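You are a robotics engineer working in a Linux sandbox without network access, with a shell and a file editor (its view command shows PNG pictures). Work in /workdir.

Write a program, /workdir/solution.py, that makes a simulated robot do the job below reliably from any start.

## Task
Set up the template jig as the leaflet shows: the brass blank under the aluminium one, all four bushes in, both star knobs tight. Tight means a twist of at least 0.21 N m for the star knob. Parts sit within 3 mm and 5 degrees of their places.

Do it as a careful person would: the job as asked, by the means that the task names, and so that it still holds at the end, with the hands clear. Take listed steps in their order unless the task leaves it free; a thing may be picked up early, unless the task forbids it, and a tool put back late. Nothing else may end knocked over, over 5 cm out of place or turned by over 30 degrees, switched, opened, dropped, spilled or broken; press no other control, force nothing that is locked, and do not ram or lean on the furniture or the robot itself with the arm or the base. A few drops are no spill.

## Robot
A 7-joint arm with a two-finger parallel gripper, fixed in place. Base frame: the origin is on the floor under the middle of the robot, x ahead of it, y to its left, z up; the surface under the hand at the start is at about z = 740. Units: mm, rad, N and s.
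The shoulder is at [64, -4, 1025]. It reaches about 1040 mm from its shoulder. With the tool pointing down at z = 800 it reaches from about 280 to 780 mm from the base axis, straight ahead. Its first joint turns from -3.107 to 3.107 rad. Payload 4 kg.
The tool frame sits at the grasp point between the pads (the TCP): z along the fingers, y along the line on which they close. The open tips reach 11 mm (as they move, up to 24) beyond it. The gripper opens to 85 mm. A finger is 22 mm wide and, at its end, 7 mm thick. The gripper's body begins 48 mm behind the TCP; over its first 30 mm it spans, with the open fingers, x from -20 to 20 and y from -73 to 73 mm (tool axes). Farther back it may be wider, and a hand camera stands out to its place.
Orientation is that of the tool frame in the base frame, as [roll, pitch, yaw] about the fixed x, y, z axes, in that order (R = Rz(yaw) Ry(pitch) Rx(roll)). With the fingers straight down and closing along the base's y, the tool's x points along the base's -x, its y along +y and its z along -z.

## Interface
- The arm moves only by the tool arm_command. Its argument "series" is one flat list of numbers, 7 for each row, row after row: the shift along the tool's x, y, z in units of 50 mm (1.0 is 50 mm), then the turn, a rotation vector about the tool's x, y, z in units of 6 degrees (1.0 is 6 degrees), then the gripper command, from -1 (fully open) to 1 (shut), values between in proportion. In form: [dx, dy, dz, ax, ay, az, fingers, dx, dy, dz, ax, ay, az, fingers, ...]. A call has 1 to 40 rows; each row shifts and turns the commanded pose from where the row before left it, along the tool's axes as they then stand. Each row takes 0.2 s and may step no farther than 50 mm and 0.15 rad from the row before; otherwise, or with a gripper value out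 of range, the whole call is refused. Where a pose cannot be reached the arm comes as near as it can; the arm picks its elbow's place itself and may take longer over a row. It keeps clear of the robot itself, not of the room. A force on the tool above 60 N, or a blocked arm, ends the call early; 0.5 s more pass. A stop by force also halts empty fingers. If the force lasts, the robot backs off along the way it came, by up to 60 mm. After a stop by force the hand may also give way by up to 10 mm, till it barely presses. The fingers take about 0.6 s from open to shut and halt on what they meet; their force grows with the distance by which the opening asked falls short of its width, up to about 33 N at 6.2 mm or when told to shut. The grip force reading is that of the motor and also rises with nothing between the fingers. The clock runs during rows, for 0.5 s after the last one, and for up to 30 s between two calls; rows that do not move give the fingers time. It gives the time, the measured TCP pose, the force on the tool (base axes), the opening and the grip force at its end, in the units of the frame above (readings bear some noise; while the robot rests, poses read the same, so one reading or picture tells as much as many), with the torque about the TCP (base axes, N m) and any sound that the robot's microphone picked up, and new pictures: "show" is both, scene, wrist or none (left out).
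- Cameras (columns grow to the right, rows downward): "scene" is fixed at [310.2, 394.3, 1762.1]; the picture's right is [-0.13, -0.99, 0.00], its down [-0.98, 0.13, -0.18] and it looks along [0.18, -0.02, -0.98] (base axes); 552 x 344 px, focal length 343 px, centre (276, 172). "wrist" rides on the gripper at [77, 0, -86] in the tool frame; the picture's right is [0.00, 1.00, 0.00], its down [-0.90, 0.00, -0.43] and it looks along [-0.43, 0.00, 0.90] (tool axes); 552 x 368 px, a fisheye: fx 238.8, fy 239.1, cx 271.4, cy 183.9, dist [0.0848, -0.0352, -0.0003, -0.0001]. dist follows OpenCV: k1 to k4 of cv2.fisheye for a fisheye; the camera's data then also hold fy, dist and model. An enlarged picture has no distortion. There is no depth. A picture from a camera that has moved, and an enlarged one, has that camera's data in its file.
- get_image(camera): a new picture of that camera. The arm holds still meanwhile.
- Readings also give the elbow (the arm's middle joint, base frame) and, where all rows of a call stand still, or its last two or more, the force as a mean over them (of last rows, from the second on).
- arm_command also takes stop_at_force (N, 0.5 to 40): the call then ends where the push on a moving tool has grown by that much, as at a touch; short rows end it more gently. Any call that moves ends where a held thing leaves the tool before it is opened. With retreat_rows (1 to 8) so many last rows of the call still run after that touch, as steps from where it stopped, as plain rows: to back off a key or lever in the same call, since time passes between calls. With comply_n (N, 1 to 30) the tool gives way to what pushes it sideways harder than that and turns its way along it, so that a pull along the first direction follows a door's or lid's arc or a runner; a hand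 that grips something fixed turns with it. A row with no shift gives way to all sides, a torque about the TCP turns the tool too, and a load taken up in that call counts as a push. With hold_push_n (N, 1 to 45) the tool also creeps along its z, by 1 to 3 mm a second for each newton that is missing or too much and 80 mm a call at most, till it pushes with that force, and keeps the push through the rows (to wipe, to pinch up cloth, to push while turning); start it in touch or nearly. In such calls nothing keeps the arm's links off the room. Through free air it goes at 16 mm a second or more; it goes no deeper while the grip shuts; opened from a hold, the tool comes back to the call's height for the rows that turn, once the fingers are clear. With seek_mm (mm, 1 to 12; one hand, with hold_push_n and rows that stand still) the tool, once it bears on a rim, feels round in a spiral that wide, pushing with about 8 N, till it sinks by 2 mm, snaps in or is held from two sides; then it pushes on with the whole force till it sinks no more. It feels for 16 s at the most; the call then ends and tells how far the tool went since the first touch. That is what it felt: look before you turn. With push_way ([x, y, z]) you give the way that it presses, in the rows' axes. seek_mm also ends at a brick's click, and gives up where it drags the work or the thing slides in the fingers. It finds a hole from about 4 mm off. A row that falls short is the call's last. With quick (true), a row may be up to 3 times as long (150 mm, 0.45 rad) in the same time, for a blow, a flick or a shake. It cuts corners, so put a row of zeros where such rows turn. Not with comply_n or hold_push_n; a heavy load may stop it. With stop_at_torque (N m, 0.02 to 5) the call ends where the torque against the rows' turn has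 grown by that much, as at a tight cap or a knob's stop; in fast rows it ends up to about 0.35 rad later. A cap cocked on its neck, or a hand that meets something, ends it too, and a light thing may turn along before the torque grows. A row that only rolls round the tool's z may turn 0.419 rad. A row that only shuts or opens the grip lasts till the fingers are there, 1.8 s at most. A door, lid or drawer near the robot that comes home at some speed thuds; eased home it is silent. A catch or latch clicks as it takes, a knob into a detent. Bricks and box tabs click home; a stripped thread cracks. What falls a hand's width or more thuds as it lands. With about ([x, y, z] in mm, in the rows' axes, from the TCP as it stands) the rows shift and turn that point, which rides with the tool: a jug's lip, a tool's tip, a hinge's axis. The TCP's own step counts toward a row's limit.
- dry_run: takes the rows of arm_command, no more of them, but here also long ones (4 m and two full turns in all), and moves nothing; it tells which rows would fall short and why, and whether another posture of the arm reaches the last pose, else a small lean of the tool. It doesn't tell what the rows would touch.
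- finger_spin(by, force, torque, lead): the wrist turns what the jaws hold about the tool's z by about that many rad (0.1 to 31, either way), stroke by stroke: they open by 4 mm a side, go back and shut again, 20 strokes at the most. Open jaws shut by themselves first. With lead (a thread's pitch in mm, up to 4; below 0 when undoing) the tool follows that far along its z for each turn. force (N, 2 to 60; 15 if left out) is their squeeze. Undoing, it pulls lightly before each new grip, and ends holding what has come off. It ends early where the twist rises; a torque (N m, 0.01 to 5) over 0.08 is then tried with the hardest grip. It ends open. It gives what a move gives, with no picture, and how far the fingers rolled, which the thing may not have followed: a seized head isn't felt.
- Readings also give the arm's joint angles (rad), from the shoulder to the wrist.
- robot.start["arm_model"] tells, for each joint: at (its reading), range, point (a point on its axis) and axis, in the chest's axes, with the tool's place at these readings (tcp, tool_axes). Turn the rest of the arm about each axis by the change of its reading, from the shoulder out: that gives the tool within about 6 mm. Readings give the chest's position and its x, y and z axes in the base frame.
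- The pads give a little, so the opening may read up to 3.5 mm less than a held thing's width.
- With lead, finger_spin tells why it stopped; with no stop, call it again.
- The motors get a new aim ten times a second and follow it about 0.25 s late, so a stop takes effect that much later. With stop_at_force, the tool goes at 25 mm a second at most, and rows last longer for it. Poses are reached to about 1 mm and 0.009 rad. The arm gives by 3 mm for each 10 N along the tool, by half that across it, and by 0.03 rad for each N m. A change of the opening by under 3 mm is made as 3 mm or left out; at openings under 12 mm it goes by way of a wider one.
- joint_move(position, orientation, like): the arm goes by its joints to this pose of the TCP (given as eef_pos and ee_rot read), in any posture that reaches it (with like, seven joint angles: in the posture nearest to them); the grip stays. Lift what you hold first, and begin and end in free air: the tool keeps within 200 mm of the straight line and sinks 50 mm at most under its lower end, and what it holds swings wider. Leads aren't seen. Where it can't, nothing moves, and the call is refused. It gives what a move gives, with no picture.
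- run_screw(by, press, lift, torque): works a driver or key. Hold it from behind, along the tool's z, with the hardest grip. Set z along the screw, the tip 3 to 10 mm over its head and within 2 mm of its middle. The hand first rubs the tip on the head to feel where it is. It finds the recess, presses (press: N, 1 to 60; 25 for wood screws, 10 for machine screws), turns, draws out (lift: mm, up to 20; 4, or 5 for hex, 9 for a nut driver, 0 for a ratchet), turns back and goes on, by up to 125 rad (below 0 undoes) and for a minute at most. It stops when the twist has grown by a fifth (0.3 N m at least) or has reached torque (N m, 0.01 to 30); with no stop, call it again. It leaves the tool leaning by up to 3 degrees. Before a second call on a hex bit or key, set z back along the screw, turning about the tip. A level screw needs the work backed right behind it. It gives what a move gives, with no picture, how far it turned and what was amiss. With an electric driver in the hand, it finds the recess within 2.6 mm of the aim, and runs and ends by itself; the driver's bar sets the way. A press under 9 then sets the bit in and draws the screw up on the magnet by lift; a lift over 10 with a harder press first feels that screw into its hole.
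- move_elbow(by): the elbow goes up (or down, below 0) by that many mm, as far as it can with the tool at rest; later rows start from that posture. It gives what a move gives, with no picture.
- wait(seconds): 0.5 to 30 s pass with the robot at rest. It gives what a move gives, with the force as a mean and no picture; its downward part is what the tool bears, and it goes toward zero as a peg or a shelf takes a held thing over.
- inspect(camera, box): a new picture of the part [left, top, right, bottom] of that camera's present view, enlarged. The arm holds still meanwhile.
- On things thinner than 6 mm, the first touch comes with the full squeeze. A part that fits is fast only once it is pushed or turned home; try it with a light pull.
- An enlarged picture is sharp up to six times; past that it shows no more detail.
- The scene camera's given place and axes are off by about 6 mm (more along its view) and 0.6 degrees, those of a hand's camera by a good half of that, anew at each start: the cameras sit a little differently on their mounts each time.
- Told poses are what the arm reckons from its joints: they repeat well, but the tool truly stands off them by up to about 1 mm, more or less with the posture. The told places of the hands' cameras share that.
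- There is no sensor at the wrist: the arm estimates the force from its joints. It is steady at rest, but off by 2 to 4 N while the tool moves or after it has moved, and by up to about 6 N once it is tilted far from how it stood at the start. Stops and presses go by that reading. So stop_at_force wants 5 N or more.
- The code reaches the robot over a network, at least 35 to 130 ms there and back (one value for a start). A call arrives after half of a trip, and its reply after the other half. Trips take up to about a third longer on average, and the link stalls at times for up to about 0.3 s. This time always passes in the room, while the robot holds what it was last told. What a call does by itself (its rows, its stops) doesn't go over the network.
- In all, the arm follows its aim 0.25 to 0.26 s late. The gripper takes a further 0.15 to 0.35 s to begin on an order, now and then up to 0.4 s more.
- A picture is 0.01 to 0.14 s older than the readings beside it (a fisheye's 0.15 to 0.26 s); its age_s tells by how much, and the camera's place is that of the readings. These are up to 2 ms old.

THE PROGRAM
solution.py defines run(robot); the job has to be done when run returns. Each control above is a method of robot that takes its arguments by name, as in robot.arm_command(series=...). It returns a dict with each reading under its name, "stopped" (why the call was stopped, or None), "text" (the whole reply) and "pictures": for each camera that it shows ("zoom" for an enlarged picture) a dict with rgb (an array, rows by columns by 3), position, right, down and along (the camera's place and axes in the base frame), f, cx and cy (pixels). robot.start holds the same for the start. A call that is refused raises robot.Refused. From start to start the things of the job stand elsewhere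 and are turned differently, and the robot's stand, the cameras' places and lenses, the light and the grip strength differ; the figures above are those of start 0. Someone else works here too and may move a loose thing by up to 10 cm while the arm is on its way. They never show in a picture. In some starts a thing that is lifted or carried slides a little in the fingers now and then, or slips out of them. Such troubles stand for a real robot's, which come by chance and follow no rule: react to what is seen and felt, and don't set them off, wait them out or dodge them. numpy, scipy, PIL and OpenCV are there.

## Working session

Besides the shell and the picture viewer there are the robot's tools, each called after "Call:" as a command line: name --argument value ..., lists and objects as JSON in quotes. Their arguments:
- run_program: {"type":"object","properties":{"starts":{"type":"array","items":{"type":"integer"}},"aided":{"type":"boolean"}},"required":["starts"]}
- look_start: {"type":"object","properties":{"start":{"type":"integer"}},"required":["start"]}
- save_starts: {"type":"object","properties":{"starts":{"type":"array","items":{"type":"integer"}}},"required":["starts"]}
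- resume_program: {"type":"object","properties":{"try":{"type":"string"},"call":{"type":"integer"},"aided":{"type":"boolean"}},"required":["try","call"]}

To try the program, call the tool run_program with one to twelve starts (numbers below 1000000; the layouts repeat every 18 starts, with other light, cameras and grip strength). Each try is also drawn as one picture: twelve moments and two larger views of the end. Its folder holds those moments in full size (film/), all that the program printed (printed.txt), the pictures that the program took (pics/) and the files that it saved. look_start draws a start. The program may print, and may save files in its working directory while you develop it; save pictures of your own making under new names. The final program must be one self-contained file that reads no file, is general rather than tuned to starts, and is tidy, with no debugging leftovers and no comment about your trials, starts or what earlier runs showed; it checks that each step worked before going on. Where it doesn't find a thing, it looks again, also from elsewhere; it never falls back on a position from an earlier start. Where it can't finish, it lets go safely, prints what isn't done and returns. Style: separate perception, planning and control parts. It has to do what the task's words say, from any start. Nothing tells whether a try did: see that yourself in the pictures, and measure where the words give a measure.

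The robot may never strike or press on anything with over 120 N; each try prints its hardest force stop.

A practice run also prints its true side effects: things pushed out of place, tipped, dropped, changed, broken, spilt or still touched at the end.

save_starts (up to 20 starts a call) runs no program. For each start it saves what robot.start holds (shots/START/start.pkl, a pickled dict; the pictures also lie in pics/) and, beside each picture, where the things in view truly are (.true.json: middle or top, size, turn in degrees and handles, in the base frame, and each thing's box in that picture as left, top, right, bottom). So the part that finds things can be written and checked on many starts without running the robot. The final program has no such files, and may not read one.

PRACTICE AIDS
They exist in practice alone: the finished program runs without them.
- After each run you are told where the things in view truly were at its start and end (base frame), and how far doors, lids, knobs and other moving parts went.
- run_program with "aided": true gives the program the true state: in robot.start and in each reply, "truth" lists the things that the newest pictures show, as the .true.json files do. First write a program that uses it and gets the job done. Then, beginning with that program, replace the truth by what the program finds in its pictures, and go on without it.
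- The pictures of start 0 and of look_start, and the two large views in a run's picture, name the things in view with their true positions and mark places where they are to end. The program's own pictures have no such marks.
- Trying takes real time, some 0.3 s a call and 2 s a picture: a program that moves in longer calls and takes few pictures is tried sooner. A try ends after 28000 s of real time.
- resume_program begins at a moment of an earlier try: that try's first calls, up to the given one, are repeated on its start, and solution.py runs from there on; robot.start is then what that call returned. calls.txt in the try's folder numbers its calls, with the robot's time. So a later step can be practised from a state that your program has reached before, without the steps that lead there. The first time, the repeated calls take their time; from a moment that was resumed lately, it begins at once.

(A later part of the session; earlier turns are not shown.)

```bash
cd /workdir; cat src/4_control.py
```

```text
# ========================================================================================= control

TOUCH = 7.0         # N, at which a guarded move stops
PUSH = 13.0         # N, with which a part is pushed along its chamfers
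KNOB_TORQUE = 0.45  # N m; about twice what counts as tight
THREAD_LEAD = 1.25
MOTOR_STEP = np.repeat([1.0, 0.009], 3)  # how finely a pose is reached, in shift and in turn
TABLE_LEVEL = 740.0
ATTEMPTS = 20
SURVEY_SPOTS = ((-240, -110), (0, -110), (240, -110), (240, 150), (0, 150), (-240, 150))  # in the base's frame


class Arm:
    """The robot's controls, in terms of poses. Rows are steps from the commanded pose, the aim."""

    def __init__(self, robot):
        self.robot, self.reading, self.fingers = robot, robot.start, -1.0
        self.aim = self.pose
        self.lens = robot.start['pictures']['wrist']
        self.mount = inv(self.pose) @ camera_pose(self.lens)

    @property
    def pose(self):
        return pose(self.reading['eef_pos'], Rotation.from_euler('xyz', self.reading['ee_rot']).as_rotvec())

    @property
    def opening(self):
        return self.reading['opening']

    @property
    def twisted(self):
        """Whether the shoulder or the wrist has flipped over, which leaves the joints little range."""
        return np.abs(self.reading['joint angles'])[[2, 4]].max() > 1.75

    def follow(self, poses, still=0, **options):
        """Runs a row to each pose, then some that stand still. Tells why the arm stopped early, if it did."""
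        poses = list(poses)
        while poses or still:
            path, poses = [self.aim, *poses[:36]], poses[36:]
            steps = [inv(before) @ after for before, after in zip(path, path[1:])]
            rows = [[*step[:3, 3] / 50, *np.degrees(turn_of(step)) / 6, self.fingers] for step in steps]
            if not poses:
                rows, still = rows + [[0] * 6 + [self.fingers]] * still, 0
            self.reading = self.robot.arm_command(series=np.ravel(rows).tolist(), **options)
            self.aim = self.pose if self.reading['stopped'] else path[-1]
            if self.reading['stopped']:
                return self.reading['stopped']
        return None

    def go(self, goal):
        return self.follow(blend(self.aim, goal), still=2)

    def settle(self, within):
        """In free air: makes up for a drift of the aim, till the tool is within so many of the motors' steps of it."""
        goal = self.aim
        for _ in range(4):
            drift = inv(goal) @ self.pose
            steps = np.r_[drift[:3, 3], turn_of(drift)] / MOTOR_STEP
            if np.abs(steps).max() < within:
                return True
            made_up = (steps - np.clip(steps / 4, -0.25, 0.25)) * (np.abs(steps) > 0.55) * MOTOR_STEP
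            self.aim = goal @ pose(made_up[:3], made_up[3:])
            if self.go(goal):
                break
        self.aim = self.pose
        return False

    def slide(self, shift, force):
        """Goes slowly along a straight line, and stops at a touch."""
        start, count = self.aim, max(1, int(np.ceil(norm(shift) / 4)))
        return self.follow([pose(shift * (i + 1) / count) @ start for i in range(count)], 1, stop_at_force=force)

    def lower(self, depth, force=TOUCH):
        return self.slide(-depth * UP, force)

    def lift(self, height):
        return self.slide(height * UP, 2 * PUSH)

    def seek(self, radius):
        """Feels round for the hole that the held part has just missed."""
        self.follow([], 3, hold_push_n=10, seek_mm=radius, push_way=(-UP @ self.aim[:3, :3]).tolist())
        self.aim = self.pose

    def spin(self):
        """Turns the knob between the fingers some turns on. Tells whether it has come tight."""
        self.reading = self.robot.finger_spin(by=31, lead=THREAD_LEAD, torque=KNOB_TORQUE, force=20)
        self.aim = self.pose
        return 'twist' in (self.reading['stopped'] or '')

    def aim_fingers(self, opening):
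        """Sets the opening that the next move takes on its way."""
        self.fingers = float(np.clip(1 - 2 * opening / FULL_OPENING, -1, 1))

    def grip(self, opening):
        self.aim_fingers(opening)
        self.follow([], still=1)

    def unwind(self, goal):
        """Goes to a pose in free air, and into the plain posture with the elbow up."""
        plain = np.array([bearing(goal[:3, 3]), 0.5, 0, 1.5, 0, 1.1, swivel_of(goal)])
        angles = Rotation.from_matrix(goal[:3, :3]).as_euler('xyz')
        try:
            self.reading = self.robot.joint_move(position=goal[:3, 3].tolist(), orientation=angles.tolist(),
                                                 like=plain.tolist())
        except self.robot.Refused:
            self.aim = self.pose
            self.go(goal)
        else:
            self.aim = self.pose if self.reading['stopped'] else goal
            self.follow([], still=2)

    def view(self, picture):
        return View(picture, self.pose, self.mount, [hand_at(self.pose, self.opening)])

    def look(self):
        return self.view(self.robot.get_image(camera='wrist')['pictures']['wrist'])

    def zoom(self, points, margin=0.0):
        """An enlarged picture of some points and so many mm round them."""
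        seen = carry(inv(self.pose @ self.mount), points)
        pixels, size = lens(self.lens, seen), np.array(self.lens['rgb'].shape[1::-1])
        half = np.ptp(pixels, axis=0).max() / 2 + margin * self.lens['f'] / norm(seen, axis=1).mean()
        half = np.clip(half, 32, size.min() / 2)
        middle = np.clip((pixels.min(0) + pixels.max(0)) / 2, half, size - half)
        box = [int(edge) for edge in (*(middle - half), *(middle + half))]
        return self.view(self.robot.inspect(camera='wrist', box=box)['pictures']['zoom'])

    def scene(self):
        picture = self.robot.get_image(camera='scene')['pictures']['scene']
        return View(picture, camera_pose(picture), np.eye(4))


class Job:
    """What is known of the bench, and the steps of the job."""

    def __init__(self, robot):
        self.arm = Arm(robot)
        self.base = self.bench = self.ground = None
        self.held, self.transfer = None, None  # the part in the fingers, in the tool's frame, and its plan
        self.lost = {}                         # for a shape that is missing: where it was last, and likely poses
        self.shunned, self.choosy = [], True   # picks that have failed, and whether a detour for comfort is allowed
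        self.loose, self.fixtures, self.seated, self.tight = [], [], {}, set()

    # ---------------------------------------------------------------------------- getting about

    def things(self, without=None):
        return [thing for thing in (self.base, *self.fixtures, *self.seated.values(), *self.loose)
                if thing is not without]

    def terrain(self, without=None):
        return Terrain(self.ground, self.things(without))

    def cross_to(self, goal):
        """Goes to a pose, over all that stands on the bench. Tells whether it got there."""
        arm = self.arm
        points = hand_points(round(arm.opening), 0)
        if self.held:
            points = np.vstack([points, carry(self.held.pose, self.held.shape.shell)])
        arrived = not arm.follow(route(self.terrain(), arm.aim, goal, points), still=2) and arm.settle(1.3)
        self.check_hold()
        return arrived

    def travel(self, goal):
        if self.arm.twisted or not self.cross_to(goal):
            self.regain_posture()
            if not self.cross_to(goal):
                raise FellShort('a move fell short')

    def check_hold(self):
        if self.held and self.arm.opening < self.transfer.grasp.width - 6:
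            shape, where = self.held.shape, carry(self.arm.pose, self.held.middle)
            self.lost[shape], self.held = (where, [self.transfer.start, self.transfer.goal]), None
            raise Setback(f'the {shape.name} slipped out of the fingers')

    def regain_posture(self):
        """Draws the hand back from the walls, and there undoes whatever twist the arm has got into."""
        home = drawn_in(bearing(self.base.middle), 430, -60)
        self.cross_to(pose(home[:3, 3], turn_of(self.arm.aim)))
        self.arm.unwind(home)

    # ------------------------------------------------------------------------ looking at the bench

    def find_base(self):
        arm = self.arm
        outward = bearing(arm.pose[:3, 3])
        for swing in (None, 0.0, 0.6, -0.6):
            if swing is not None:  # draw the arm out of the scene camera's way
                arm.unwind(drawn_in(outward + swing, 300, 50))
            view = arm.scene()
            guess = propose(view, BASE, np.r_[SHOULDER[:2], TABLE_LEVEL], 800, 1, step=3.0)[0]
            if not guess.seen:
                continue
            facing = yawed(bearing(guess.middle) - np.pi / 2)
            guess.pose = guess.nearest(facing)
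            above = aimed(guess.middle, 390, pose(turn=turn_of(guess.pose)) @ downward(np.pi / 2))
            arm.follow(blend(arm.aim, pose(above[:3, 3], turn_of(arm.aim))))
            arm.unwind(above)
            view = arm.look()
            guess = propose(view, BASE, guess.pose[:3, 3], 60, 1)[0]
            if guess.seen:
                guess.pose = guess.nearest(facing)
                self.base = refine([view], guess, [6, 6, 6, 0.002, 0.002, 0.05], 4, passes=(3, 2, 1))
                return view
        raise Unfinished('the base is nowhere to be seen')

    def calibrate(self):
        """Looks at the base from all sides, to learn how the camera sits on the hand, and where the walls are."""
        arm = self.arm
        wide, close = [self.find_base()], []
        level = pose(turn=turn_of(self.base.pose))
        for heading, pitch, distance, along in ((0.5, 0.6, 390, 0), (0.5, 0.2, 260, 0), (0, 0.05, 200, 40),
                                                (0, 0.65, 230, 0), (0.5, 0.7, 200, 0), (1, 0.05, 200, -40),
                                                (1, 0.55, 230, 0)):
            target = carry(self.base.pose, [along, 0, 16])
            if arm.follow(blend(arm.aim, aimed(target, distance, level @ downward(heading * np.pi, pitch))), still=3):
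                raise Unfinished('the arm cannot move freely over the base')
            if distance > 300:
                wide.append(arm.look())
            else:
                close.append(arm.zoom(self.base.outline, 10))
        arm.mount, self.base = calibrate(close, self.base)
        if not self.base.seen:
            raise Unfinished('the views of the base do not agree')
        self.bench = BenchMap(self.base.pose)
        for view in wide:
            view.mount = arm.mount
            self.bench.add(view)
        self.ground = Ground(self.bench, [])

    def overlook(self, spot, distance, radius, way=-UP):
        """An enlarged picture of the table round a spot, or None where the arm cannot look there."""
        tool = viewpoint(self.terrain(), spot, distance, way)
        if tool is None:
            return None
        self.arm.aim_fingers(FULL_OPENING)
        try:
            self.travel(tool)
        except Setback:
            return None
        return self.arm.zoom(spot[None], radius)

    def survey(self):
        """Finds the parts as they are laid out round the base."""
        sightings = []
        for x, y in SURVEY_SPOTS:
            spot = carry(self.base.pose, [x, y, 0])
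            view = self.overlook(spot, 340, 180)
            if view:
                self.bench.add(view)
                sightings += [thing for shape in STOCK for rise in shape.stands[:1]
                              for thing in detect(view, shape, spot + rise * UP, 190)]
        ground = Ground(self.bench, [self.base])
        for thing in distinct([thing for thing in sightings if ground.has_room_at(thing.middle)], [self.base]):
            (self.fixtures if thing.shape in (HOLDER, THUMB_NUT) else self.loose).append(thing)
        for holder in [thing for thing in self.fixtures if thing.shape is HOLDER]:
            self.loose += [Thing(PIN, holder.pose @ pose((side * SOCKET_X, 0, 4)), holder.score) for side in SIDES]
        self.fixtures += [Thing(BATTENS, raised(part.pose, -BATTEN_HEIGHT)) for part in self.loose
                          if part.shape in PLATES]
        self.ground = Ground(self.bench, self.things())

    def examine(self, shape, spot, hints, ignored):
        """Looks at a spot from three sides for a part of a shape, however it lies. Tells whether it is there."""
        ways = [carry(yawed(bearing(spot) + side * 2 * np.pi / 3) @ pitched(-0.55), -UP) for side in (-1, 0, 1)]
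        views = [view for way in ways if (view := self.overlook(spot, 175 + shape.radius, shape.span + 35, way))]
        things, terrain = self.things(), self.terrain()
        fresh_views = [view.beyond(things, self.ground.frame, ignored & ~self.ground.skirting) for view in views]
        found = identify(views, fresh_views, shape, spot, hints, things) if views else []
        resting = [refine(views, terrain.settled(part), ON_LEVEL, 2, things) for part in found]
        for part in found + resting:
            part.score = borne_out(views, part, things)
        possible = [part for part in found + resting if terrain.bears(part)
                    and not any(reaches_into(part, other) for other in things if other not in self.loose)]
        part = max(possible, key=lambda part: part.score + 0.05 * (part in resting), default=None)
        if part is None or not part.seen:
            return False
        neighbours = [other for other in self.loose if norm(other.middle - spot) < shape.span + 25]
        self.loose.append(Thing(shape, terrain.eased(part), part.score))
        for other in neighbours:  # the part may have knocked them aside as it fell
            if other.shape not in PLATES and borne_out(views, other, self.things(other)) < 0.3:
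                self.miss(other, other.middle)
        return True

    def leads(self, shape, near, hints, reach):
        """Where to examine for a missing part, with the hints that apply there and what to ignore.

        First come the hints, then whatever looks like the part or has turned up since the survey, then all else.
        """
        def unexplained(view, spot, ignored, count):
            places = novelties(view.beyond(self.things(), self.ground.frame, ignored), shape, spot, count)
            return [(self.terrain().perch(view.eye, place), [], ignored) for place in places]

        walls = self.ground.walls
        surveyed = walls | ~self.ground.table
        for hint in hints:
            if norm((hint[:3, 3] - near)[:2]) < 60:
                yield Thing(shape, hint).middle, [hint], surveyed
        spots = [carry(self.base.pose, [x, y, 0]) for x, y in product((-300, -100, 100, 300), (-160, 20, 200))]
        spots = sorted((spot for spot in spots if norm(spot - near) < reach), key=lambda spot: norm(spot - near))
        views = []
        for foot in [np.r_[near[:2], self.base.pose[2, 3]], *spots]:
            spot = foot + 10 * UP
            view = self.overlook(spot, 270, 140)
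            if view:
                views.append((view, spot))
                upright = [part for rise in shape.stands for part in detect(view, shape, foot + rise * UP, 140)]
                for part in distinct(upright, self.things()):
                    yield part.middle, [part.pose], surveyed
                yield from unexplained(view, spot, surveyed, 2)
        for ignored, (view, spot) in product((walls, walls & ~self.ground.skirting), views):
            yield from unexplained(view, spot, ignored, 4)

    def search(self, shape, reach=np.inf):
        """Looks for a missing part within some reach of where it was last."""
        near, hints = self.lost.pop(shape, (self.base.middle, []))
        examined = []
        for spot, *clues in self.leads(shape, near, hints, reach):
            if norm(spot - near) < reach and all(norm(spot - earlier) > 15 + shape.span / 4 for earlier in examined):
                if self.examine(shape, spot, *clues):
                    return
                examined.append(spot)
        self.lost[shape] = near, []

    # -------------------------------------------------------------------------------- moving a part

    def choose(self, shape):
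        """The loose part of a shape that is nearest to the base; first looks for any that is missing."""
        if sum(thing.shape is shape for thing in self.things()) < STOCK[shape]:
            self.search(shape)
        for knocked in list(self.lost):  # whatever has been knocked aside may now be in the fingers' way
            self.search(knocked, 90)
        known = [part for part in self.loose if part.shape is shape]
        if not known:
            raise Unfinished(f'no {shape.name} is to be found')
        return min(known, key=lambda part: norm(part.middle - self.base.middle))

    def plan(self, part, goal):
        """How to move a part on. For one that cannot be gripped where it lies, room is made instead."""
        transfer = plan_transfer(self.terrain(part), part, goal, self.shunned, self.choosy)
        if transfer:
            return transfer
        for other in bystanders(part, self.loose):
            if plan_transfer(self.terrain(other), other, None, self.shunned, False):
                self.move(other, None)
                raise Setback(f'a {other.shape.name} had to be taken out of the way')
        self.push(part)
        raise Setback(f'the {part.shape.name} had to be pushed into the open')

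    def push(self, part):
        push = Stranded(self.terrain(part), part).best_push(self.shunned)
        if push is None:
            self.miss(part, part.middle)
            raise Setback(f'the {part.shape.name} seems to lie where the hand cannot get at it')
        self.shunned.append(push.tool)
        if self.reach_down(push.tool, push.opening, 2.3 if part.shape.thin else -0.7):
            self.arm.slide(push.stroke, PUSH)
        self.arm.lift(30)
        self.miss(part, part.middle + (self.arm.pose - push.tool)[:3, 3] * [1, 1, 0])

    def miss(self, part, near):
        self.loose.remove(part)
        self.lost[part.shape] = near, []

    def sight(self, part, transfer):
        """Makes sure of where and how a part lies."""
        self.arm.aim_fingers(transfer.grasp.width + 2 * transfer.grasp.play)
        self.travel(lookout(self.terrain(), part, transfer))
        view, others = self.arm.zoom(part.outline, 15), self.things(part)
        seen = refine([view], part, ON_LEVEL, 8, others)
        if seen.score < min(part.shape.sure, 0.75 * part.score) or wrong_way_round(view, seen, others):
            self.miss(part, part.middle)
            raise Setback(f'the {part.shape.name} does not lie as it was seen')
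        part.pose = self.terrain(part).eased(seen)

    def reach_down(self, tool, opening, beyond=0.0):
        """Brings the fingers gently down to a pose, or on till they touch. Tells whether they got there."""
        arm = self.arm
        lowest = carry(tool, hand_points(round(opening), 0))[:, 2].min() - self.base.pose[2, 3]
        height = max(KNOB.height + 6 - lowest, 28)
        arm.aim_fingers(opening)
        self.travel(raised(tool, height))
        arm.lower(height + beyond)
        return arm.pose[2, 3] - tool[2, 3] < 2.5

    def pick(self, part, transfer):
        arm, grasp = self.arm, transfer.grasp
        opening = grasp.width + 2 * grasp.play
        clearance = -self.terrain(part).rises(transfer.pick[None], hand_points(grasp.width, grasp.play))[0, 0]
        if self.reach_down(transfer.pick, opening, 7 * (part.shape.thin and clearance < 3)):
            arm.grip(0)
            if abs(arm.opening - grasp.width) < 3.5:
                in_tool = inv(arm.pose) @ transfer.start
                in_tool[1, 3] = inv(grasp.tool)[1, 3]  # the jaws centre what they take
                self.loose.remove(part)
                self.held, self.transfer = Thing(part.shape, in_tool), transfer
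                arm.lift(20)
                self.check_hold()
                return
            arm.grip(opening)
        self.shunned.append(transfer.pick)
        arm.lift(30)
        raise Setback(f'the fingers did not close on the {part.shape.name}')

    def headroom(self, goal):
        """How far over a goal the held part is clear of all that stands there, and the hand round it too."""
        hand = carry(inv(self.held.pose), hand_points(self.transfer.grasp.width, 0))
        return np.clip(self.terrain().rises(goal[None], np.vstack([self.held.shape.surface, hand]))[0, 0], 0, 50)

    def line_up(self, goal, height, guide):
        """Hovers at a height over a goal and looks at the held part and at what is to guide it.

        Gives the tool's pose that would have the part at its goal, and that goal as it was seen.
        """
        arm, shape = self.arm, self.held.shape
        self.travel(raised(goal, height) @ inv(self.held.pose))
        outline = np.vstack([carry(at, shape.rims[0]) for at in (goal, arm.pose @ self.held.pose)])
        view = arm.zoom(outline, 30 if shape.radius < 30 else 15)
        seen = in_fingers(view, self.held)
        if seen.score > 0.5:
            self.held = seen
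        if guide:
            others = [Thing(shape, arm.pose @ self.held.pose), *self.things(guide)]
            shown = refine([view], guide, [0.5, 0.5, 0.1, 0.0005, 0.0005, 0.003], 2, others)
            if shown.score > 0.25:
                goal = shown.pose @ inv(guide.pose) @ goal
        return goal @ inv(self.held.pose), goal

    def place(self, goal, short, guide=None):
        """Puts the held part at its goal, or within `short` over it, lets go and rises. Gives it as expected.

        A part that is merely set down, with no guide, may in the end be let go from somewhat higher up.
        """
        arm, shape = self.arm, self.held.shape
        entry = max(self.terrain().rises(goal[None], shape.surface)[0, 0], 0)
        fitted = entry > 6  # whether it has to be threaded into or onto something
        slack = min(short + 2.5, entry - 3) if fitted else short + 4
        for attempt in range(4):
            tool, seen = self.line_up(goal, self.headroom(goal) + 16, guide)
            height = self.headroom(goal) + 4
            arm.go(raised(tool, height))
            arm.settle(0.65 if fitted else 1.3)
            arm.lower(height + 1.5, PUSH if fitted and shape not in PLATES else TOUCH)
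            self.check_hold()
            if fitted and arm.pose[2, 3] - tool[2, 3] > slack and (attempt or shape not in PLATES):
                arm.seek(2 + attempt)
                self.check_hold()
            if arm.pose[2, 3] - tool[2, 3] <= slack + (0 if guide else 7 * attempt):
                arm.grip(self.transfer.grasp.width + 2 * FINGER_PLAY[1])
                self.held = None
                arm.lift(25)
                return Thing(shape, seen)
            arm.lift(tool[2, 3] + height + 6 - arm.pose[2, 3])
            self.check_hold()
        raise Setback(f'the {shape.name} does not go down')

    def look_back(self, expected):
        """Backs away from a part that has just been let go, and finds how it stands."""
        arm = self.arm
        arm.aim_fingers(min(arm.opening + 20, FULL_OPENING))
        arm.go(raised(arm.aim, 20) @ pose((0, 0, -15)))
        view = arm.zoom(expected.outline, 20)
        part = refine([view], expected, [1, 1, 2, 0.02, 0.02, 0.08], 4, self.things())
        if not (part.seen and fits(part, expected.pose)) or wrong_way_round(view, part, self.things()):
            self.lost[part.shape] = expected.middle, [expected.pose]
            raise Setback(f'the {part.shape.name} did not stay as it was put')
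        self.loose.append(refine([view], expected, ON_LEVEL, 3, self.things()))
        return self.loose[-1]

    def put_back(self):
        self.shunned.append(self.transfer.pick)
        self.look_back(self.place(refuge(self.terrain(), self.held, self.transfer), 0))

    def move(self, part, goal, guide=None):
        """Takes a part to a goal, or to a free spot on the way there. Gives it as it stands afterwards."""
        transfer = self.plan(part, goal)
        try:
            self.sight(part, transfer)
            transfer = self.plan(part, goal)
            self.pick(part, transfer)
        except FellShort:
            self.shunned.append(transfer.pick)
            raise
        self.choosy &= transfer.final
        return self.look_back(self.place(transfer.goal, transfer.short, guide if transfer.final else None))

    def target(self, seat):
        """Where a seat truly is, and the thing that it is part of: the bushes go by the template."""
        if seat.shape in (SMALL_BUSH, LARGE_BUSH):
            under = next(under for under in SEATS if under.shape is TEMPLATE)
            return self.seated[under].pose @ inv(under.pose) @ seat.pose, self.seated[under]
        return self.base.pose @ seat.pose, self.base

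    def fill(self, seat):
        """Brings a part to a seat."""
        goal, guide = self.target(seat)
        self.shunned, self.choosy = [], True
        for _ in range(ATTEMPTS):
            try:
                if self.held:
                    self.put_back()
                part = self.choose(seat.shape)
                if not fits(part, goal):
                    part = self.move(part, goal, guide)
                if fits(part, goal):
                    self.loose.remove(part)
                    at = np.r_[part.middle[:2], goal[2, 3]]
                    self.seated[seat] = Thing(seat.shape, pose(at, UP * heading_of(part.nearest(goal))))
                    return
            except Setback as setback:
                print(f'Trying again: {setback}.')
        raise Unfinished(f'the {seat.shape.name} would not go into its place')

    # ------------------------------------------------------------------------------------ the job

    def tighten(self, seat):
        """Spins a knob down its stud until it is tight, and sees that it has come down on the clamp."""
        arm = self.arm
        down = raised(self.base.pose @ seat.pose, -KNOB_TRAVEL)
        for _ in range(3):
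            tool = spinning_pose(self.seated[seat])
            twisted = self.reach_down(tool, 44) and any(arm.spin() for _ in range(4))
            arm.grip(44)
            arm.lift(25)
            knob = self.knob_at(down)
            self.regain_posture()
            if knob.seen:
                self.seated[seat] = knob
                if twisted and fits(knob, down):
                    self.tight.add(seat)
                    return
        raise Unfinished('a star knob does not come tight')

    def knob_at(self, down):
        """A knob on its stud, at whatever height and turn it stands."""
        arm = self.arm
        arm.aim_fingers(FULL_OPENING)
        arm.go(raised(arm.aim, 30))
        view = arm.zoom(carry(down, KNOB.rims[0]), 25)
        tries = [Thing(KNOB, raised(down @ yawed(turn), rise))
                 for rise in (0, KNOB_TRAVEL / 2, KNOB_TRAVEL) for turn in np.arange(6) * np.pi / 18]
        others = [thing for thing in self.things() if thing.shape is not KNOB]
        return max((refine([view], knob, [0.5, 0.5, 2, 0.005, 0.005, 0.1], 2, others) for knob in tries),
                   key=lambda knob: knob.score)

    def assemble(self):
        self.calibrate()
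        self.survey()
        for seat in SEATS:
            self.fill(seat)
            if seat.shape is KNOB:
                self.tighten(seat)

    def withdraw(self):
        """Puts down what is held, and takes the hand clear."""
        arm = self.arm
        if self.held:
            try:
                self.place(self.transfer.start, 0)
            except Setback:
                arm.lower(60)
        self.held = None
        arm.grip(min(arm.opening + 10, FULL_OPENING))
        arm.lift(max(TABLE_LEVEL + 180 - arm.pose[2, 3], 1))

    def undone(self):
        return ([f'{seat.shape.name} not in place' for seat in SEATS if seat not in self.seated]
                + ['star knob not tight' for seat in SEATS if seat.shape is KNOB and seat not in self.tight])


def run(robot):
    job = Job(robot)
    try:
        job.assemble()
    except (Unfinished, Setback, robot.Refused) as trouble:
        print(f'Stopping: {trouble}.')
    job.withdraw()
    print('Not done: ' + '; '.join(job.undone()) if job.undone() else 'The jig is set up and both knobs are tight.')
```

```bash
cd /workdir; cat src/2_perception.py
```

```text
# ====================================================================================== perception

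ON_LEVEL = np.array([6, 6, 0.3, 0.002, 0.002, 0.1])  # how far off a thing may be that stands on a known level
ANYHOW = np.array([6, 6, 5, 0.2, 0.2, 0.2])
VIEW_ERROR = np.array([1, 1, 1, 0.002, 0.002, 0.002])  # by how much two views of the same thing may disagree
SHARP = 0.12  # the contrast from which a line is an edge, not grain
FINE = (1.2, 0.7, 0.4, 0.25)  # the distances, in mm, within which edges are matched, pass by pass


def camera_pose(picture):
    axes = np.stack([picture['right'], picture['down'], picture['along']], 1)
    return pose(picture['position'], turn_of(axes))


def lens(picture, points):
    """The pixels at which points of the camera's frame appear."""
    depth = np.maximum(points[..., 2:], 1.0)
    slope = points[..., :2] / depth
    if 'dist' in picture:
        spread = np.maximum(norm(slope, axis=-1, keepdims=True), 1e-9)
        angle = np.arctan(spread)
        slope = slope / spread * angle * np.polyval([*picture['dist'][::-1], 1], angle ** 2)
    return slope * [picture['f'], picture.get('fy', picture['f'])] + [picture['cx'], picture['cy']]


def sample(image, pixels):
    pixels = pixels.astype(np.float32)
    return cv2.remap(image, pixels[..., 0], pixels[..., 1], cv2.INTER_LINEAR)


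def tint(rgb):
    """Redness and blueness on a log scale, where a colour cast is a mere offset."""
    red, green, blue = np.moveaxis(np.log(rgb + 8.0), -1, 0)
    return np.stack([red - green, blue - green], -1)


class EdgeMap:
    """The edges of an image: their energy, and their direction as a doubled angle, which ignores polarity."""

    def __init__(self, rgb, valid):
        image = cv2.GaussianBlur(np.sqrt(rgb.astype(np.float32) + 10), (0, 0), 0.8)
        across, down = (cv2.Sobel(image, cv2.CV_32F, *order, scale=1 / 8) for order in ((1, 0), (0, 1)))
        self.tensor = np.stack([(across ** 2 - down ** 2).sum(2), (2 * across * down).sum(2),
                                (across ** 2 + down ** 2).sum(2)], -1)
        self.tensor *= valid[..., None]
        energy = self.tensor[..., 2]
        self.grain = 5 * float(np.median(energy[energy > 0])) + 1e-3 if energy.any() else 1.0
        around = (energy + cv2.GaussianBlur(energy, (0, 0), 2)) / 2 + self.grain
        self.field = self.tensor[..., :2] / around[..., None]


def doubled(normals):
    return np.stack([normals[:, 0] ** 2 - normals[:, 1] ** 2, 2 * normals[:, 0] * normals[:, 1]], 1)


class View:
    """A picture, with the pose of what carries the camera and the camera's mount on that."""

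    def __init__(self, picture, carrier, mount, blockers=(), heeded=None):
        self.picture, self.carrier, self.mount, self.blockers = picture, carrier, mount, list(blockers)
        self.rgb = picture['rgb']
        self.heeded = np.ones(self.rgb.shape[:2], np.uint8) if heeded is None else heeded

    @property
    def camera(self):
        return self.carrier @ self.mount

    @property
    def eye(self):
        return self.camera[:3, 3]

    @cached_property
    def edge_map(self):
        return EdgeMap(self.rgb, self.heeded)

    def project(self, points):
        return lens(self.picture, carry(inv(self.camera), points))

    def scale(self, point):
        """Pixels to the mm at a point."""
        return self.picture['f'] / max(carry(inv(self.camera), point)[2], 50)

    def shows(self, points, others=()):
        pixels = self.project(points)
        shown = np.all((pixels > 3) & (pixels < np.array(self.rgb.shape[1::-1]) - 4), axis=1)
        for thing in (*self.blockers, *others):
            shown[shown] = ~thing.hides(points[shown], self.eye)
        return shown

    def from_above(self, frame, half, step):
        """The picture laid on a frame's xy plane, with y along the rows; and where that is valid."""
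        line = np.arange(-half, half + step / 2, step)
        grid = carry(frame, np.stack(np.broadcast_arrays(line[None, :], line[:, None], 0.0), -1).reshape(-1, 3))
        grid = grid.reshape(len(line), len(line), 3)
        blur = 0.35 * step * self.scale(frame[:3, 3])
        pixels = self.project(grid)
        image = sample(cv2.GaussianBlur(self.rgb, (0, 0), blur) if blur > 0.6 else self.rgb, pixels)
        coarse = grid[::4, ::4]
        valid = self.shows(coarse.reshape(-1, 3)).reshape(coarse.shape[:2]).astype(np.uint8)
        valid = cv2.erode(np.kron(valid, np.ones((4, 4), np.uint8)), np.ones((11, 11), np.uint8))
        return image, valid[:len(line), :len(line)] * sample(self.heeded, pixels) > 0

    def beyond(self, things, frame, ignored):
        """An enlarged view without what known things account for, and without some cells of a bench map.

        Of broad things only the edges are left out, since a part may lie on top of them.
        """
        corners = np.float32(list(product((-40, 40), repeat=2))) + carry(inv(frame), self.eye)[:2]
        to_picture = cv2.findHomography(corners + BenchMap.HALF,
                                        self.project(carry(frame, np.c_[corners, np.zeros(4)])))[0]
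        heeded = 1 - cv2.warpPerspective(ignored.astype(np.uint8), to_picture, self.rgb.shape[1::-1])
        for thing in (*things, *self.blockers):
            width = int(self.scale(thing.middle) * (10 if thing.shape is BATTENS else 3)) + 2
            for block in (*thing.shape.prisms, *thing.shape.holes):
                rims = carry(thing.pose, [block.rim(z, 2)[0] for z in (block.low, block.high)])
                if carry(inv(self.camera), rims)[..., 2].min() > 25:
                    rims = np.rint(self.project(rims)).astype(np.int32)
                    hull = cv2.convexHull(np.vstack(rims))
                    cv2.polylines(heeded, [*rims, hull], True, 0, width)
                    if block.half[:2].min() < 12 or thing in self.blockers:
                        cv2.fillConvexPoly(heeded, hull, 0)
        return View(self.picture, self.carrier, self.mount, self.blockers, heeded)

    def on_level(self, pixel, level):
        """The point at a height that a pixel of an enlarged picture shows."""
        slope = (np.asarray(pixel) - [self.picture['cx'], self.picture['cy']]) / self.picture['f']
        ray = self.camera[:3, :3] @ [*slope, 1]
        return self.eye + ray * (level - self.eye[2]) / ray[2]

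    def tint_of(self, thing):
        bulk = thing.shape.prisms[0]
        outline = self.project(carry(thing.pose, np.vstack([bulk.rim(z)[0] for z in (bulk.low, bulk.high)])))
        inside = np.zeros(self.rgb.shape[:2], np.uint8)
        cv2.fillConvexPoly(inside, cv2.convexHull(np.clip(outline, -5000, 5000).astype(np.int32)), 1)
        return np.median(tint(self.rgb[inside > 0]), axis=0) if inside.any() else np.full(2, np.nan)

    @cached_property
    def table_tint(self):
        """The table is the bluest of the large areas in view."""
        tints = tint(cv2.blur(self.rgb, (5, 5))[::4, ::4]).reshape(-1, 2)
        blueness = tints[:, 1] - tints[:, 0]
        return np.median(tints[np.abs(blueness - np.percentile(blueness, 85)) < 0.05], axis=0)


class Trace:
    """The edges of a thing that a view should show."""

    def __init__(self, view, thing, others=()):
        points, tangents = thing.shape.edges(carry(inv(thing.pose), view.eye))
        shown = view.shows(carry(thing.pose, points), others)
        self.view, self.points, self.tangents = view, points[shown], tangents[shown]
        self.share = shown.mean()
        self.scale = view.scale(thing.middle)
        self.worth = max(thing.shape.radius, thing.shape.height) / 2  # so many independent points; neighbours err alike

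    def pixels(self, seen_at):
        """The edge points' pixels, with the thing at a pose in the camera's frame."""
        return lens(self.view.picture, carry(seen_at, self.points))

    def normals(self, seen_at):
        way = lens(self.view.picture, carry(seen_at, self.points + 0.01 * self.tangents)) - self.pixels(seen_at)
        return way[:, ::-1] * [-1, 1] / np.maximum(norm(way, axis=1, keepdims=True), 1e-9)

    def best_shift(self, seen_at, reach):
        """The shift in the picture, of so many mm at the most, that lays the edges best on the picture's."""
        step = max(1.0, reach * self.scale / 20)
        line = np.arange(-20, 21) * step
        shifts = np.stack(np.meshgrid(line, line), -1).reshape(-1, 2)
        shifts = shifts[norm(shifts, axis=1) <= reach * self.scale]
        field = cv2.GaussianBlur(self.view.edge_map.field, (0, 0), max(0.7 * step, 0.3 * self.scale))
        found = sample(field, self.pixels(seen_at)[:, None] + shifts)
        return shifts[np.argmax(np.einsum('psk,pk->s', found, doubled(self.normals(seen_at))))]

    def match(self, seen_at, within):
        """For each edge point: how far along its normal the picture's edge lies, and how surely."""
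        width = max(within * self.scale, 0.9)
        offsets = np.arange(-np.ceil(5 * width), np.ceil(5 * width) + 1) / 2
        normals, edges = self.normals(seen_at), self.view.edge_map
        line = self.pixels(seen_at)[:, None] + offsets[:, None] * normals[:, None]
        sideways = normals[:, None, ::-1] * [-1, 1] * min(0.3 * self.scale, 2)
        tensor = sum(sample(edges.tensor, line + side * sideways) for side in (-1, 0, 1)) / 3
        lined_up = np.einsum('pok,pk->po', tensor[..., :2], doubled(normals))
        strength = cv2.GaussianBlur(np.sqrt(np.maximum(2 * lined_up - tensor[..., 2], 0)), (5, 1), 1.0)
        before, here, after = strength[:, :-2], strength[:, 1:-1], strength[:, 2:]
        places = offsets[1:-1] + 0.25 * (before - after) / np.minimum(before - 2 * here + after, -1e-9)
        peaks = (here >= before) & (here > after)
        merit = peaks * here / (here + np.sqrt(edges.grain)) * np.exp(-0.5 * (places / width) ** 2)
        best = (np.arange(len(merit)), merit.argmax(1))
        return np.where(peaks, places, 0)[best], merit[best]


def align(traces, seen_at, spread, reach=0.0, passes=FINE):
    """Finds the numbers that lay the traces on their pictures, and the score there.

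    seen_at(numbers, trace) gives the traced thing's pose in the camera's frame. The numbers are
    expected within about `spread` of nought, and the edges within `reach` of where they are drawn.
    """
    traces = [trace for trace in traces if len(trace.points) >= 12]
    numbers = np.zeros(len(spread))
    if not traces:
        return numbers, 0.0

    def improve(findings):
        stiffness, pull = np.eye(len(spread)), -numbers / spread
        for trace, (offsets, weights) in zip(traces, findings):
            pixels, normals = trace.pixels(seen_at(numbers, trace)), trace.normals(seen_at(numbers, trace))
            slopes = np.stack([((trace.pixels(seen_at(numbers + nudge, trace)) - pixels) * normals).sum(1)
                               for nudge in np.diag(spread) / 100], 1) * 100
            weights = weights * trace.worth / max(len(offsets), 60) / max(0.12 * trace.scale, 0.4) ** 2
            stiffness += slopes.T @ (slopes * weights[:, None])
            pull += slopes.T @ (offsets * weights)
        return numbers + spread * np.linalg.solve(stiffness, pull)

    if reach:
        drawn = [seen_at(numbers, trace) for trace in traces]
        numbers = improve([(trace.normals(at) @ trace.best_shift(at, reach), np.ones(len(trace.points)))
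                           for trace, at in zip(traces, drawn)])
    for within in np.repeat(passes, 2):
        numbers = improve([trace.match(seen_at(numbers, trace), within) for trace in traces])
    merits = [trace.match(seen_at(numbers, trace), 0.35)[1].mean() * min(1, 2.5 * trace.share) for trace in traces]
    return numbers, float(np.mean(merits))


def refine(views, thing, spread=ON_LEVEL, reach=0.0, others=(), axes=np.eye(4), passes=FINE):
    """The thing where the views show it. The spread is along and about the given axes, through its middle."""
    pivot = pose(thing.middle, turn_of(axes))
    numbers, score = align([Trace(view, thing, others) for view in views],
                           lambda by, trace: inv(trace.view.camera) @ nudged(thing.pose, by, pivot),
                           np.asarray(spread, float), reach, passes)
    return Thing(thing.shape, nudged(thing.pose, numbers, pivot), score)


def stencil(cells, normals, half):
    """An image of edge points, given in cells from its middle, for matching with an EdgeMap's field."""
    cells = np.clip(np.rint(cells).astype(int) + half, 0, 2 * half)
    image = np.zeros((2 * half + 1, 2 * half + 1, 2), np.float32)
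    np.add.at(image, (cells[:, 1], cells[:, 0]), doubled(normals) / len(cells))
    return image


def propose(view, shape, spot, radius, count, step=None):
    """The likeliest places of a shape that stands upright at the spot's height, within a square round the spot."""
    step = step or (1.0 if shape.radius < 40 else 2.0)
    level, half, reach = shape.prisms[0].high, int(shape.radius / step) + 2, int(np.ceil(radius / step))
    points, tangents = shape.edges(UP * 1e5)
    top = np.abs(points[:, 2] - level) < 2
    count_of_turns = 1 if shape.turns == ROUND else int(2 * np.pi / shape.turns * shape.radius / (2.5 * step)) + 1
    turns = [yawed(2 * np.pi / shape.turns * i / count_of_turns) for i in range(count_of_turns)]
    field = EdgeMap(*view.from_above(pose(spot + UP * level), (reach + half) * step, step)).field
    scores = np.array([cv2.matchTemplate(field, stencil(carry(turn, points[top])[:, :2] / step,
                                                        carry(turn @ yawed(np.pi / 2), tangents[top]), half),
                                         cv2.TM_CCORR) for turn in turns])
    best, found = scores.max(0), []
    for _ in range(count):
        _, score, _, (column, row) = cv2.minMaxLoc(best)
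        place = pose(spot + step * np.array([column - reach, row - reach, 0]))
        found.append(Thing(shape, place @ turns[scores[:, row, column].argmax()], score))
        cv2.circle(best, (column, row), int(shape.prisms[0].half[:2].min() / step), -1.0, -1)
    return found


@lru_cache(maxsize=None)
def attitudes(shape):
    """Poses about the shape's middle that cover every way in which it may come to rest."""
    headings = np.arange(0, np.pi if shape.turns == 2 else 2 * np.pi, min(5 / shape.span, 0.3))
    if shape.turns > 2:
        pitches, rolls = [0], range(0, 91 if shape.flips else 181, 15)
    else:
        pitches, rolls = range(-20, 21, 10), [*range(-45, 46, 15), *[-70, 70, 90] * bool(shape.tilts)]
    spins = (0, 20, 40) if shape is KNOB else [0]
    return [yawed(heading) @ pitched(pitch) @ rolled(roll) @ yawed(spin) @ pose(-UP * shape.height / 2)
            for heading, (pitch, roll, spin) in product(headings, np.radians(list(product(pitches, rolls, spins))))
            if shape.turns < ROUND or roll % np.pi or not heading]


def glimpse(views, shape, spot, reach):
    """For each attitude of a shape, the place near a spot at which the views show it best; the likeliest first."""
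    step = max(shape.span / 30, 1.0)
    line = np.arange(-reach, reach + 1, step)
    places = spot + np.stack(np.meshgrid(line, line, line), -1).reshape(-1, 3)
    half, leeway = int(1.2 * shape.span / step), int(1.8 * reach / step)
    crops = []
    for view in views:
        cell, middle, size = step * view.scale(spot), view.project(spot), 2 * (half + leeway) + 1
        pixels = middle + cell * (np.moveaxis(np.mgrid[:size, :size][::-1], 0, -1) - half - leeway)
        coarse = sample(cv2.GaussianBlur(view.rgb, (0, 0), 0.35 * cell), pixels)
        field = cv2.GaussianBlur(EdgeMap(coarse, sample(view.heeded, pixels)).field, (0, 0), 0.7)
        shifts = np.clip(np.rint((view.project(places) - middle) / cell).astype(int) + leeway, 0, 2 * leeway)
        crops.append((view, cell, middle, field, shifts @ [1, 2 * leeway + 1]))
    found = []
    for attitude in attitudes(shape):
        thing, scores = Thing(shape, pose(spot) @ attitude), 0
        for view, cell, middle, field, shifts in crops:
            points, tangents = shape.edges(carry(inv(thing.pose), view.eye))
            start, ahead = (view.project(carry(thing.pose, at)) for at in (points, points + 0.01 * tangents))
            normals = (ahead - start)[:, ::-1] * [-1, 1] / (norm(ahead - start, axis=1, keepdims=True) + 1e-9)
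            fit = cv2.matchTemplate(field, stencil((start - middle) / cell, normals, half), cv2.TM_CCORR)
            scores = scores + fit.ravel()[shifts] / len(views)
        found.append(Thing(shape, pose(places[scores.argmax()]) @ attitude, scores.max()))
    return sorted(found, key=lambda thing: -thing.score)


def novelties(view, shape, spot, count):
    """The points, at the spot's height, round which a view shows the most edges within a shape's size."""
    scale, image = view.scale(spot), np.sqrt(view.rgb.astype(np.float32) + 10)
    sharp = norm(cv2.GaussianBlur(image, (0, 0), 1) - cv2.GaussianBlur(image, (0, 0), 2), axis=2)  # shadows are soft
    strength = np.clip(sharp / SHARP - 1, 0, 1) * view.heeded
    size = int((shape.span + 5) * scale)
    dome = np.maximum(1 - (np.hypot(*np.mgrid[-size:size + 1, -size:size + 1]) / size) ** 4, 0)
    length = cv2.filter2D(strength, -1, dome, borderType=cv2.BORDER_CONSTANT) / (3 * scale)  # of edge, in mm
    found = []
    while len(found) < count and length.max() > 0.6 * shape.span:
        pixel = cv2.minMaxLoc(length)[3]
        found.append(view.on_level(pixel, spot[2]))
        cv2.circle(length, pixel, int(1.5 * size), 0.0, -1)
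    return found


def has_colour(view, thing):
    """Whether a thing's colour, measured against the table's, suits its shape."""
    red, blue = view.tint_of(thing) - view.table_tint
    return {None: True,
            'wood': red > 0.2 and blue < -0.22 and red > -0.62 * blue,
            'brass': blue < -0.35 and red < -0.62 * blue,
            'red': red > 0.55 and red > -1.8 * blue,
            'grey': red < 0.35 and -0.35 < blue < 0.2,
            'blue': blue > 0.12}[thing.shape.colour]


def borne_out(views, thing, others):
    """A thing's score in views that may disagree a little."""
    return np.mean([refine([view], thing, VIEW_ERROR, 0, others).score for view in views])


def wrong_way_round(view, thing, others):
    """Whether a view shows a thing's twin rather than the thing: a bush or a knob on its head, a clamp end for end."""
    if not thing.shape.twin:
        return False
    turned = nudged(thing.pose, (0, 0, 0, *thing.shape.twin), thing.pose @ pose(thing.shape.prisms[0].centre))
    return borne_out([view], Thing(thing.shape, turned), others) > thing.score + 0.03


def identify(views, fresh_views, shape, spot, hints, others):
    """The poses in which close views may show a shape near a spot.

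    A pose has to explain edges of the fresh views, which leave out what is known, unless it grew out of a hint.
    """
    def fitted(guess, reach=0):
        return refine(views, guess, ANYHOW, reach, others, passes=(3, 2, *FINE))

    found = sorted(map(fitted, glimpse(fresh_views, shape, spot, 18 + shape.span / 4)[:240]),
                   key=lambda thing: -thing.score)
    found = [thing for thing in found if refine(fresh_views, thing, passes=()).score > 0.1][:12]
    hinted = [fitted(Thing(shape, hint), reach) for hint in hints for reach in (0, 8)]
    found += [thing for thing in hinted if not any(reaches_into(thing, other) for other in others)]
    verdict = all if shape.colour == 'grey' else any  # glare makes anything look grey
    return [thing for thing in found if verdict(has_colour(view, thing) for view in views)]


def detect(view, shape, spot, radius):
    """The things of a shape that a view shows standing upright at the spot's height, round the spot."""
    found = [refine([view], guess, ON_LEVEL, 3) for guess in propose(view, shape, spot, radius, 4)
             if guess.score > 0.2 and has_colour(view, guess)]
    return [thing for thing in found if thing.score > 0.9 * shape.sure]  # each gets a closer look later


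def in_fingers(view, expected):
    """A held part, given in the tool's frame, where it shows. It may have slid down, or been knocked askew."""
    thing = Thing(expected.shape, view.carrier @ expected.pose)
    across = view.carrier[:3, 1]
    jaws = pose(thing.middle, UP * np.arctan2(-across[0], across[1]))

    def fit(slide, pitch, spread, reach, doubt):
        start = Thing(thing.shape, nudged(thing.pose, [0, 0, -slide, 0, np.radians(pitch), 0], jaws))
        found = refine([view], start, spread, reach, axes=jaws)
        return found.score - doubt, found

    findings = [fit(0, 0, [0.6, 0.6, 0.5, 0.003, 0.005, 0.003], 2, 0)]
    findings += [fit(slide, 0, [0.4, 0.6, 2, 0.003, 0.005, 0.003], 2, 0.03) for slide in np.arange(2, 22, 2.5)]
    if max(merit for merit, _ in findings) < 0.6:
        findings += [fit(slide, pitch, [5, 0.6, 5, 0.05, 0.1, 0.1], 10, 0.08)
                     for slide in (0, 6) for pitch in (0, 6, -6, 14, -14, 25, -25)]
    _, best = max(findings, key=lambda finding: finding[0])
    return Thing(expected.shape, inv(view.carrier) @ best.pose, best.score)


def fits(part, goal):
    """Whether a part stands at a goal, with some margin to what the job allows."""
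    error = inv(goal) @ part.nearest(goal)
    shift = part.middle - carry(goal, UP * part.shape.height / 2)
    turn = turn_of(error)[:2 if part.shape.turns > 2 else 3]  # round parts and knobs may stand turned anyhow
    return norm(shift[:2]) < 2 and abs(shift[2]) < 2.2 and norm(turn) < np.radians(4.5)


def reaches_into(one, other, roughly=False):
    """Whether the middle of one thing's bulk lies within another's."""
    bulk = other.shape.prisms[0]
    inside = carry(inv(other.pose) @ one.pose, one.shape.prisms[0].centre) - bulk.centre
    return bulk.distance(inside[:2]) < 3 * roughly and abs(inside[2]) < bulk.half[2] + roughly * one.shape.height / 5


def distinct(sightings, known=()):
    """The best sighting of each thing, leaving out what is known already, and any more than there can be.

    Glare bleaches brass, but nothing tints aluminium: a blank that looks yellow in any view is the brass one.
    """
    kept = []
    for thing in sorted(sightings, key=lambda thing: -thing.score - 0.2 * (thing.shape is BRASS_BLANK)):
        taken = any(reaches_into(thing, other, True) or reaches_into(other, thing, True) for other in (*known, *kept))
        if not taken and sum(other.shape is thing.shape for other in kept) < STOCK[thing.shape]:
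            kept.append(thing)
    return kept


def calibrate(views, base):
    """The wrist camera's true mount and the base's pose, from views of the base from many sides."""
    mount = views[0].mount
    loose = np.array([6, 6, 6, 0.008, 0.008, 0.02])
    seen = {view: inv(view.camera) @ refine([view], base, loose, 14, passes=(3, 2, *FINE)).pose for view in views}
    spread = np.array([8, 8, 8, 0.002, 0.002, 0.03, 4, 4, 4, 0.01, 0.01, 0.01])

    def placed(by):
        return base.pose @ pose(by[:3], by[3:6]), mount @ pose(by[6:9], by[9:])

    def misfit(by):
        at, mounted = placed(by)
        errors = [inv(at) @ view.carrier @ mounted @ seen[view] for view in views]
        return np.concatenate([np.r_[error[:3, 3], 100 * turn_of(error)] for error in errors] + [by / spread / 3])

    start = least_squares(misfit, np.zeros(12), loss='soft_l1', f_scale=0.5, x_scale=spread).x

    def seen_at(by, trace):
        at, mounted = placed(start + by)
        return inv(trace.view.carrier @ mounted) @ at

    numbers, score = align([Trace(view, base) for view in views], seen_at, spread, passes=(1.0, 0.7, 0.5))
    at, mounted = placed(start + numbers)
    return mounted, Thing(BASE, pose(at[:3, 3], UP * heading_of(at)), score)


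def disc(radius):
    return cv2.getStructuringElement(cv2.MORPH_ELLIPSE, (2 * radius + 1, 2 * radius + 1))


def grown(mask, cells):
    return cv2.distanceTransform((~mask).astype(np.uint8), cv2.DIST_L2, 5) <= cells


class BenchMap:
    """Where bare table has been seen, on a grid in the base's frame; y points away from the robot."""
    HALF, STEP = 640, 2

    def __init__(self, frame):
        self.frame = frame
        self.bare = np.zeros((2 * self.HALF // self.STEP + 1,) * 2, bool)

    def add(self, view):
        image, valid = view.from_above(self.frame, self.HALF, self.STEP)
        off = tint(cv2.blur(image, (3, 3))) - view.table_tint
        self.bare |= valid & (np.abs(off[..., 1] - off[..., 0]) < 0.095)

    @property
    def table(self):
        """The one connected stretch of bare table."""
        solid = cv2.morphologyEx(self.bare.astype(np.uint8), cv2.MORPH_OPEN, disc(2))
        _, labels, stats, _ = cv2.connectedComponentsWithStats(solid)
        return labels == 1 + np.argmax(stats[1:, cv2.CC_STAT_AREA])

    def covered_by(self, parts):
        """The cells in which some parts, or their shadows, hide the table."""
        covered = np.zeros(self.bare.shape, np.uint8)
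        for part in parts:
            outline = (carry(inv(self.frame), part.outline)[:, :2] + self.HALF) / self.STEP
            cv2.fillConvexPoly(covered, cv2.convexHull(outline.astype(np.int32)), 1)
        return grown(covered > 0, 15 / self.STEP)

    def walls(self, covered):
        """All that is too broad to be a part and may be tall: the walls, the leaflets, and what is unseen."""
        table = self.table
        low = ~grown(~grown(table, 55 / self.STEP), 55 / self.STEP) | table
        before_table = (np.cumsum(low, axis=0) == 0) & low.any(0)
        broad = ~(low | before_table)
        return grown(broad | grown(broad, 16 / self.STEP) & ~(table | covered | before_table), 6 / self.STEP)
```

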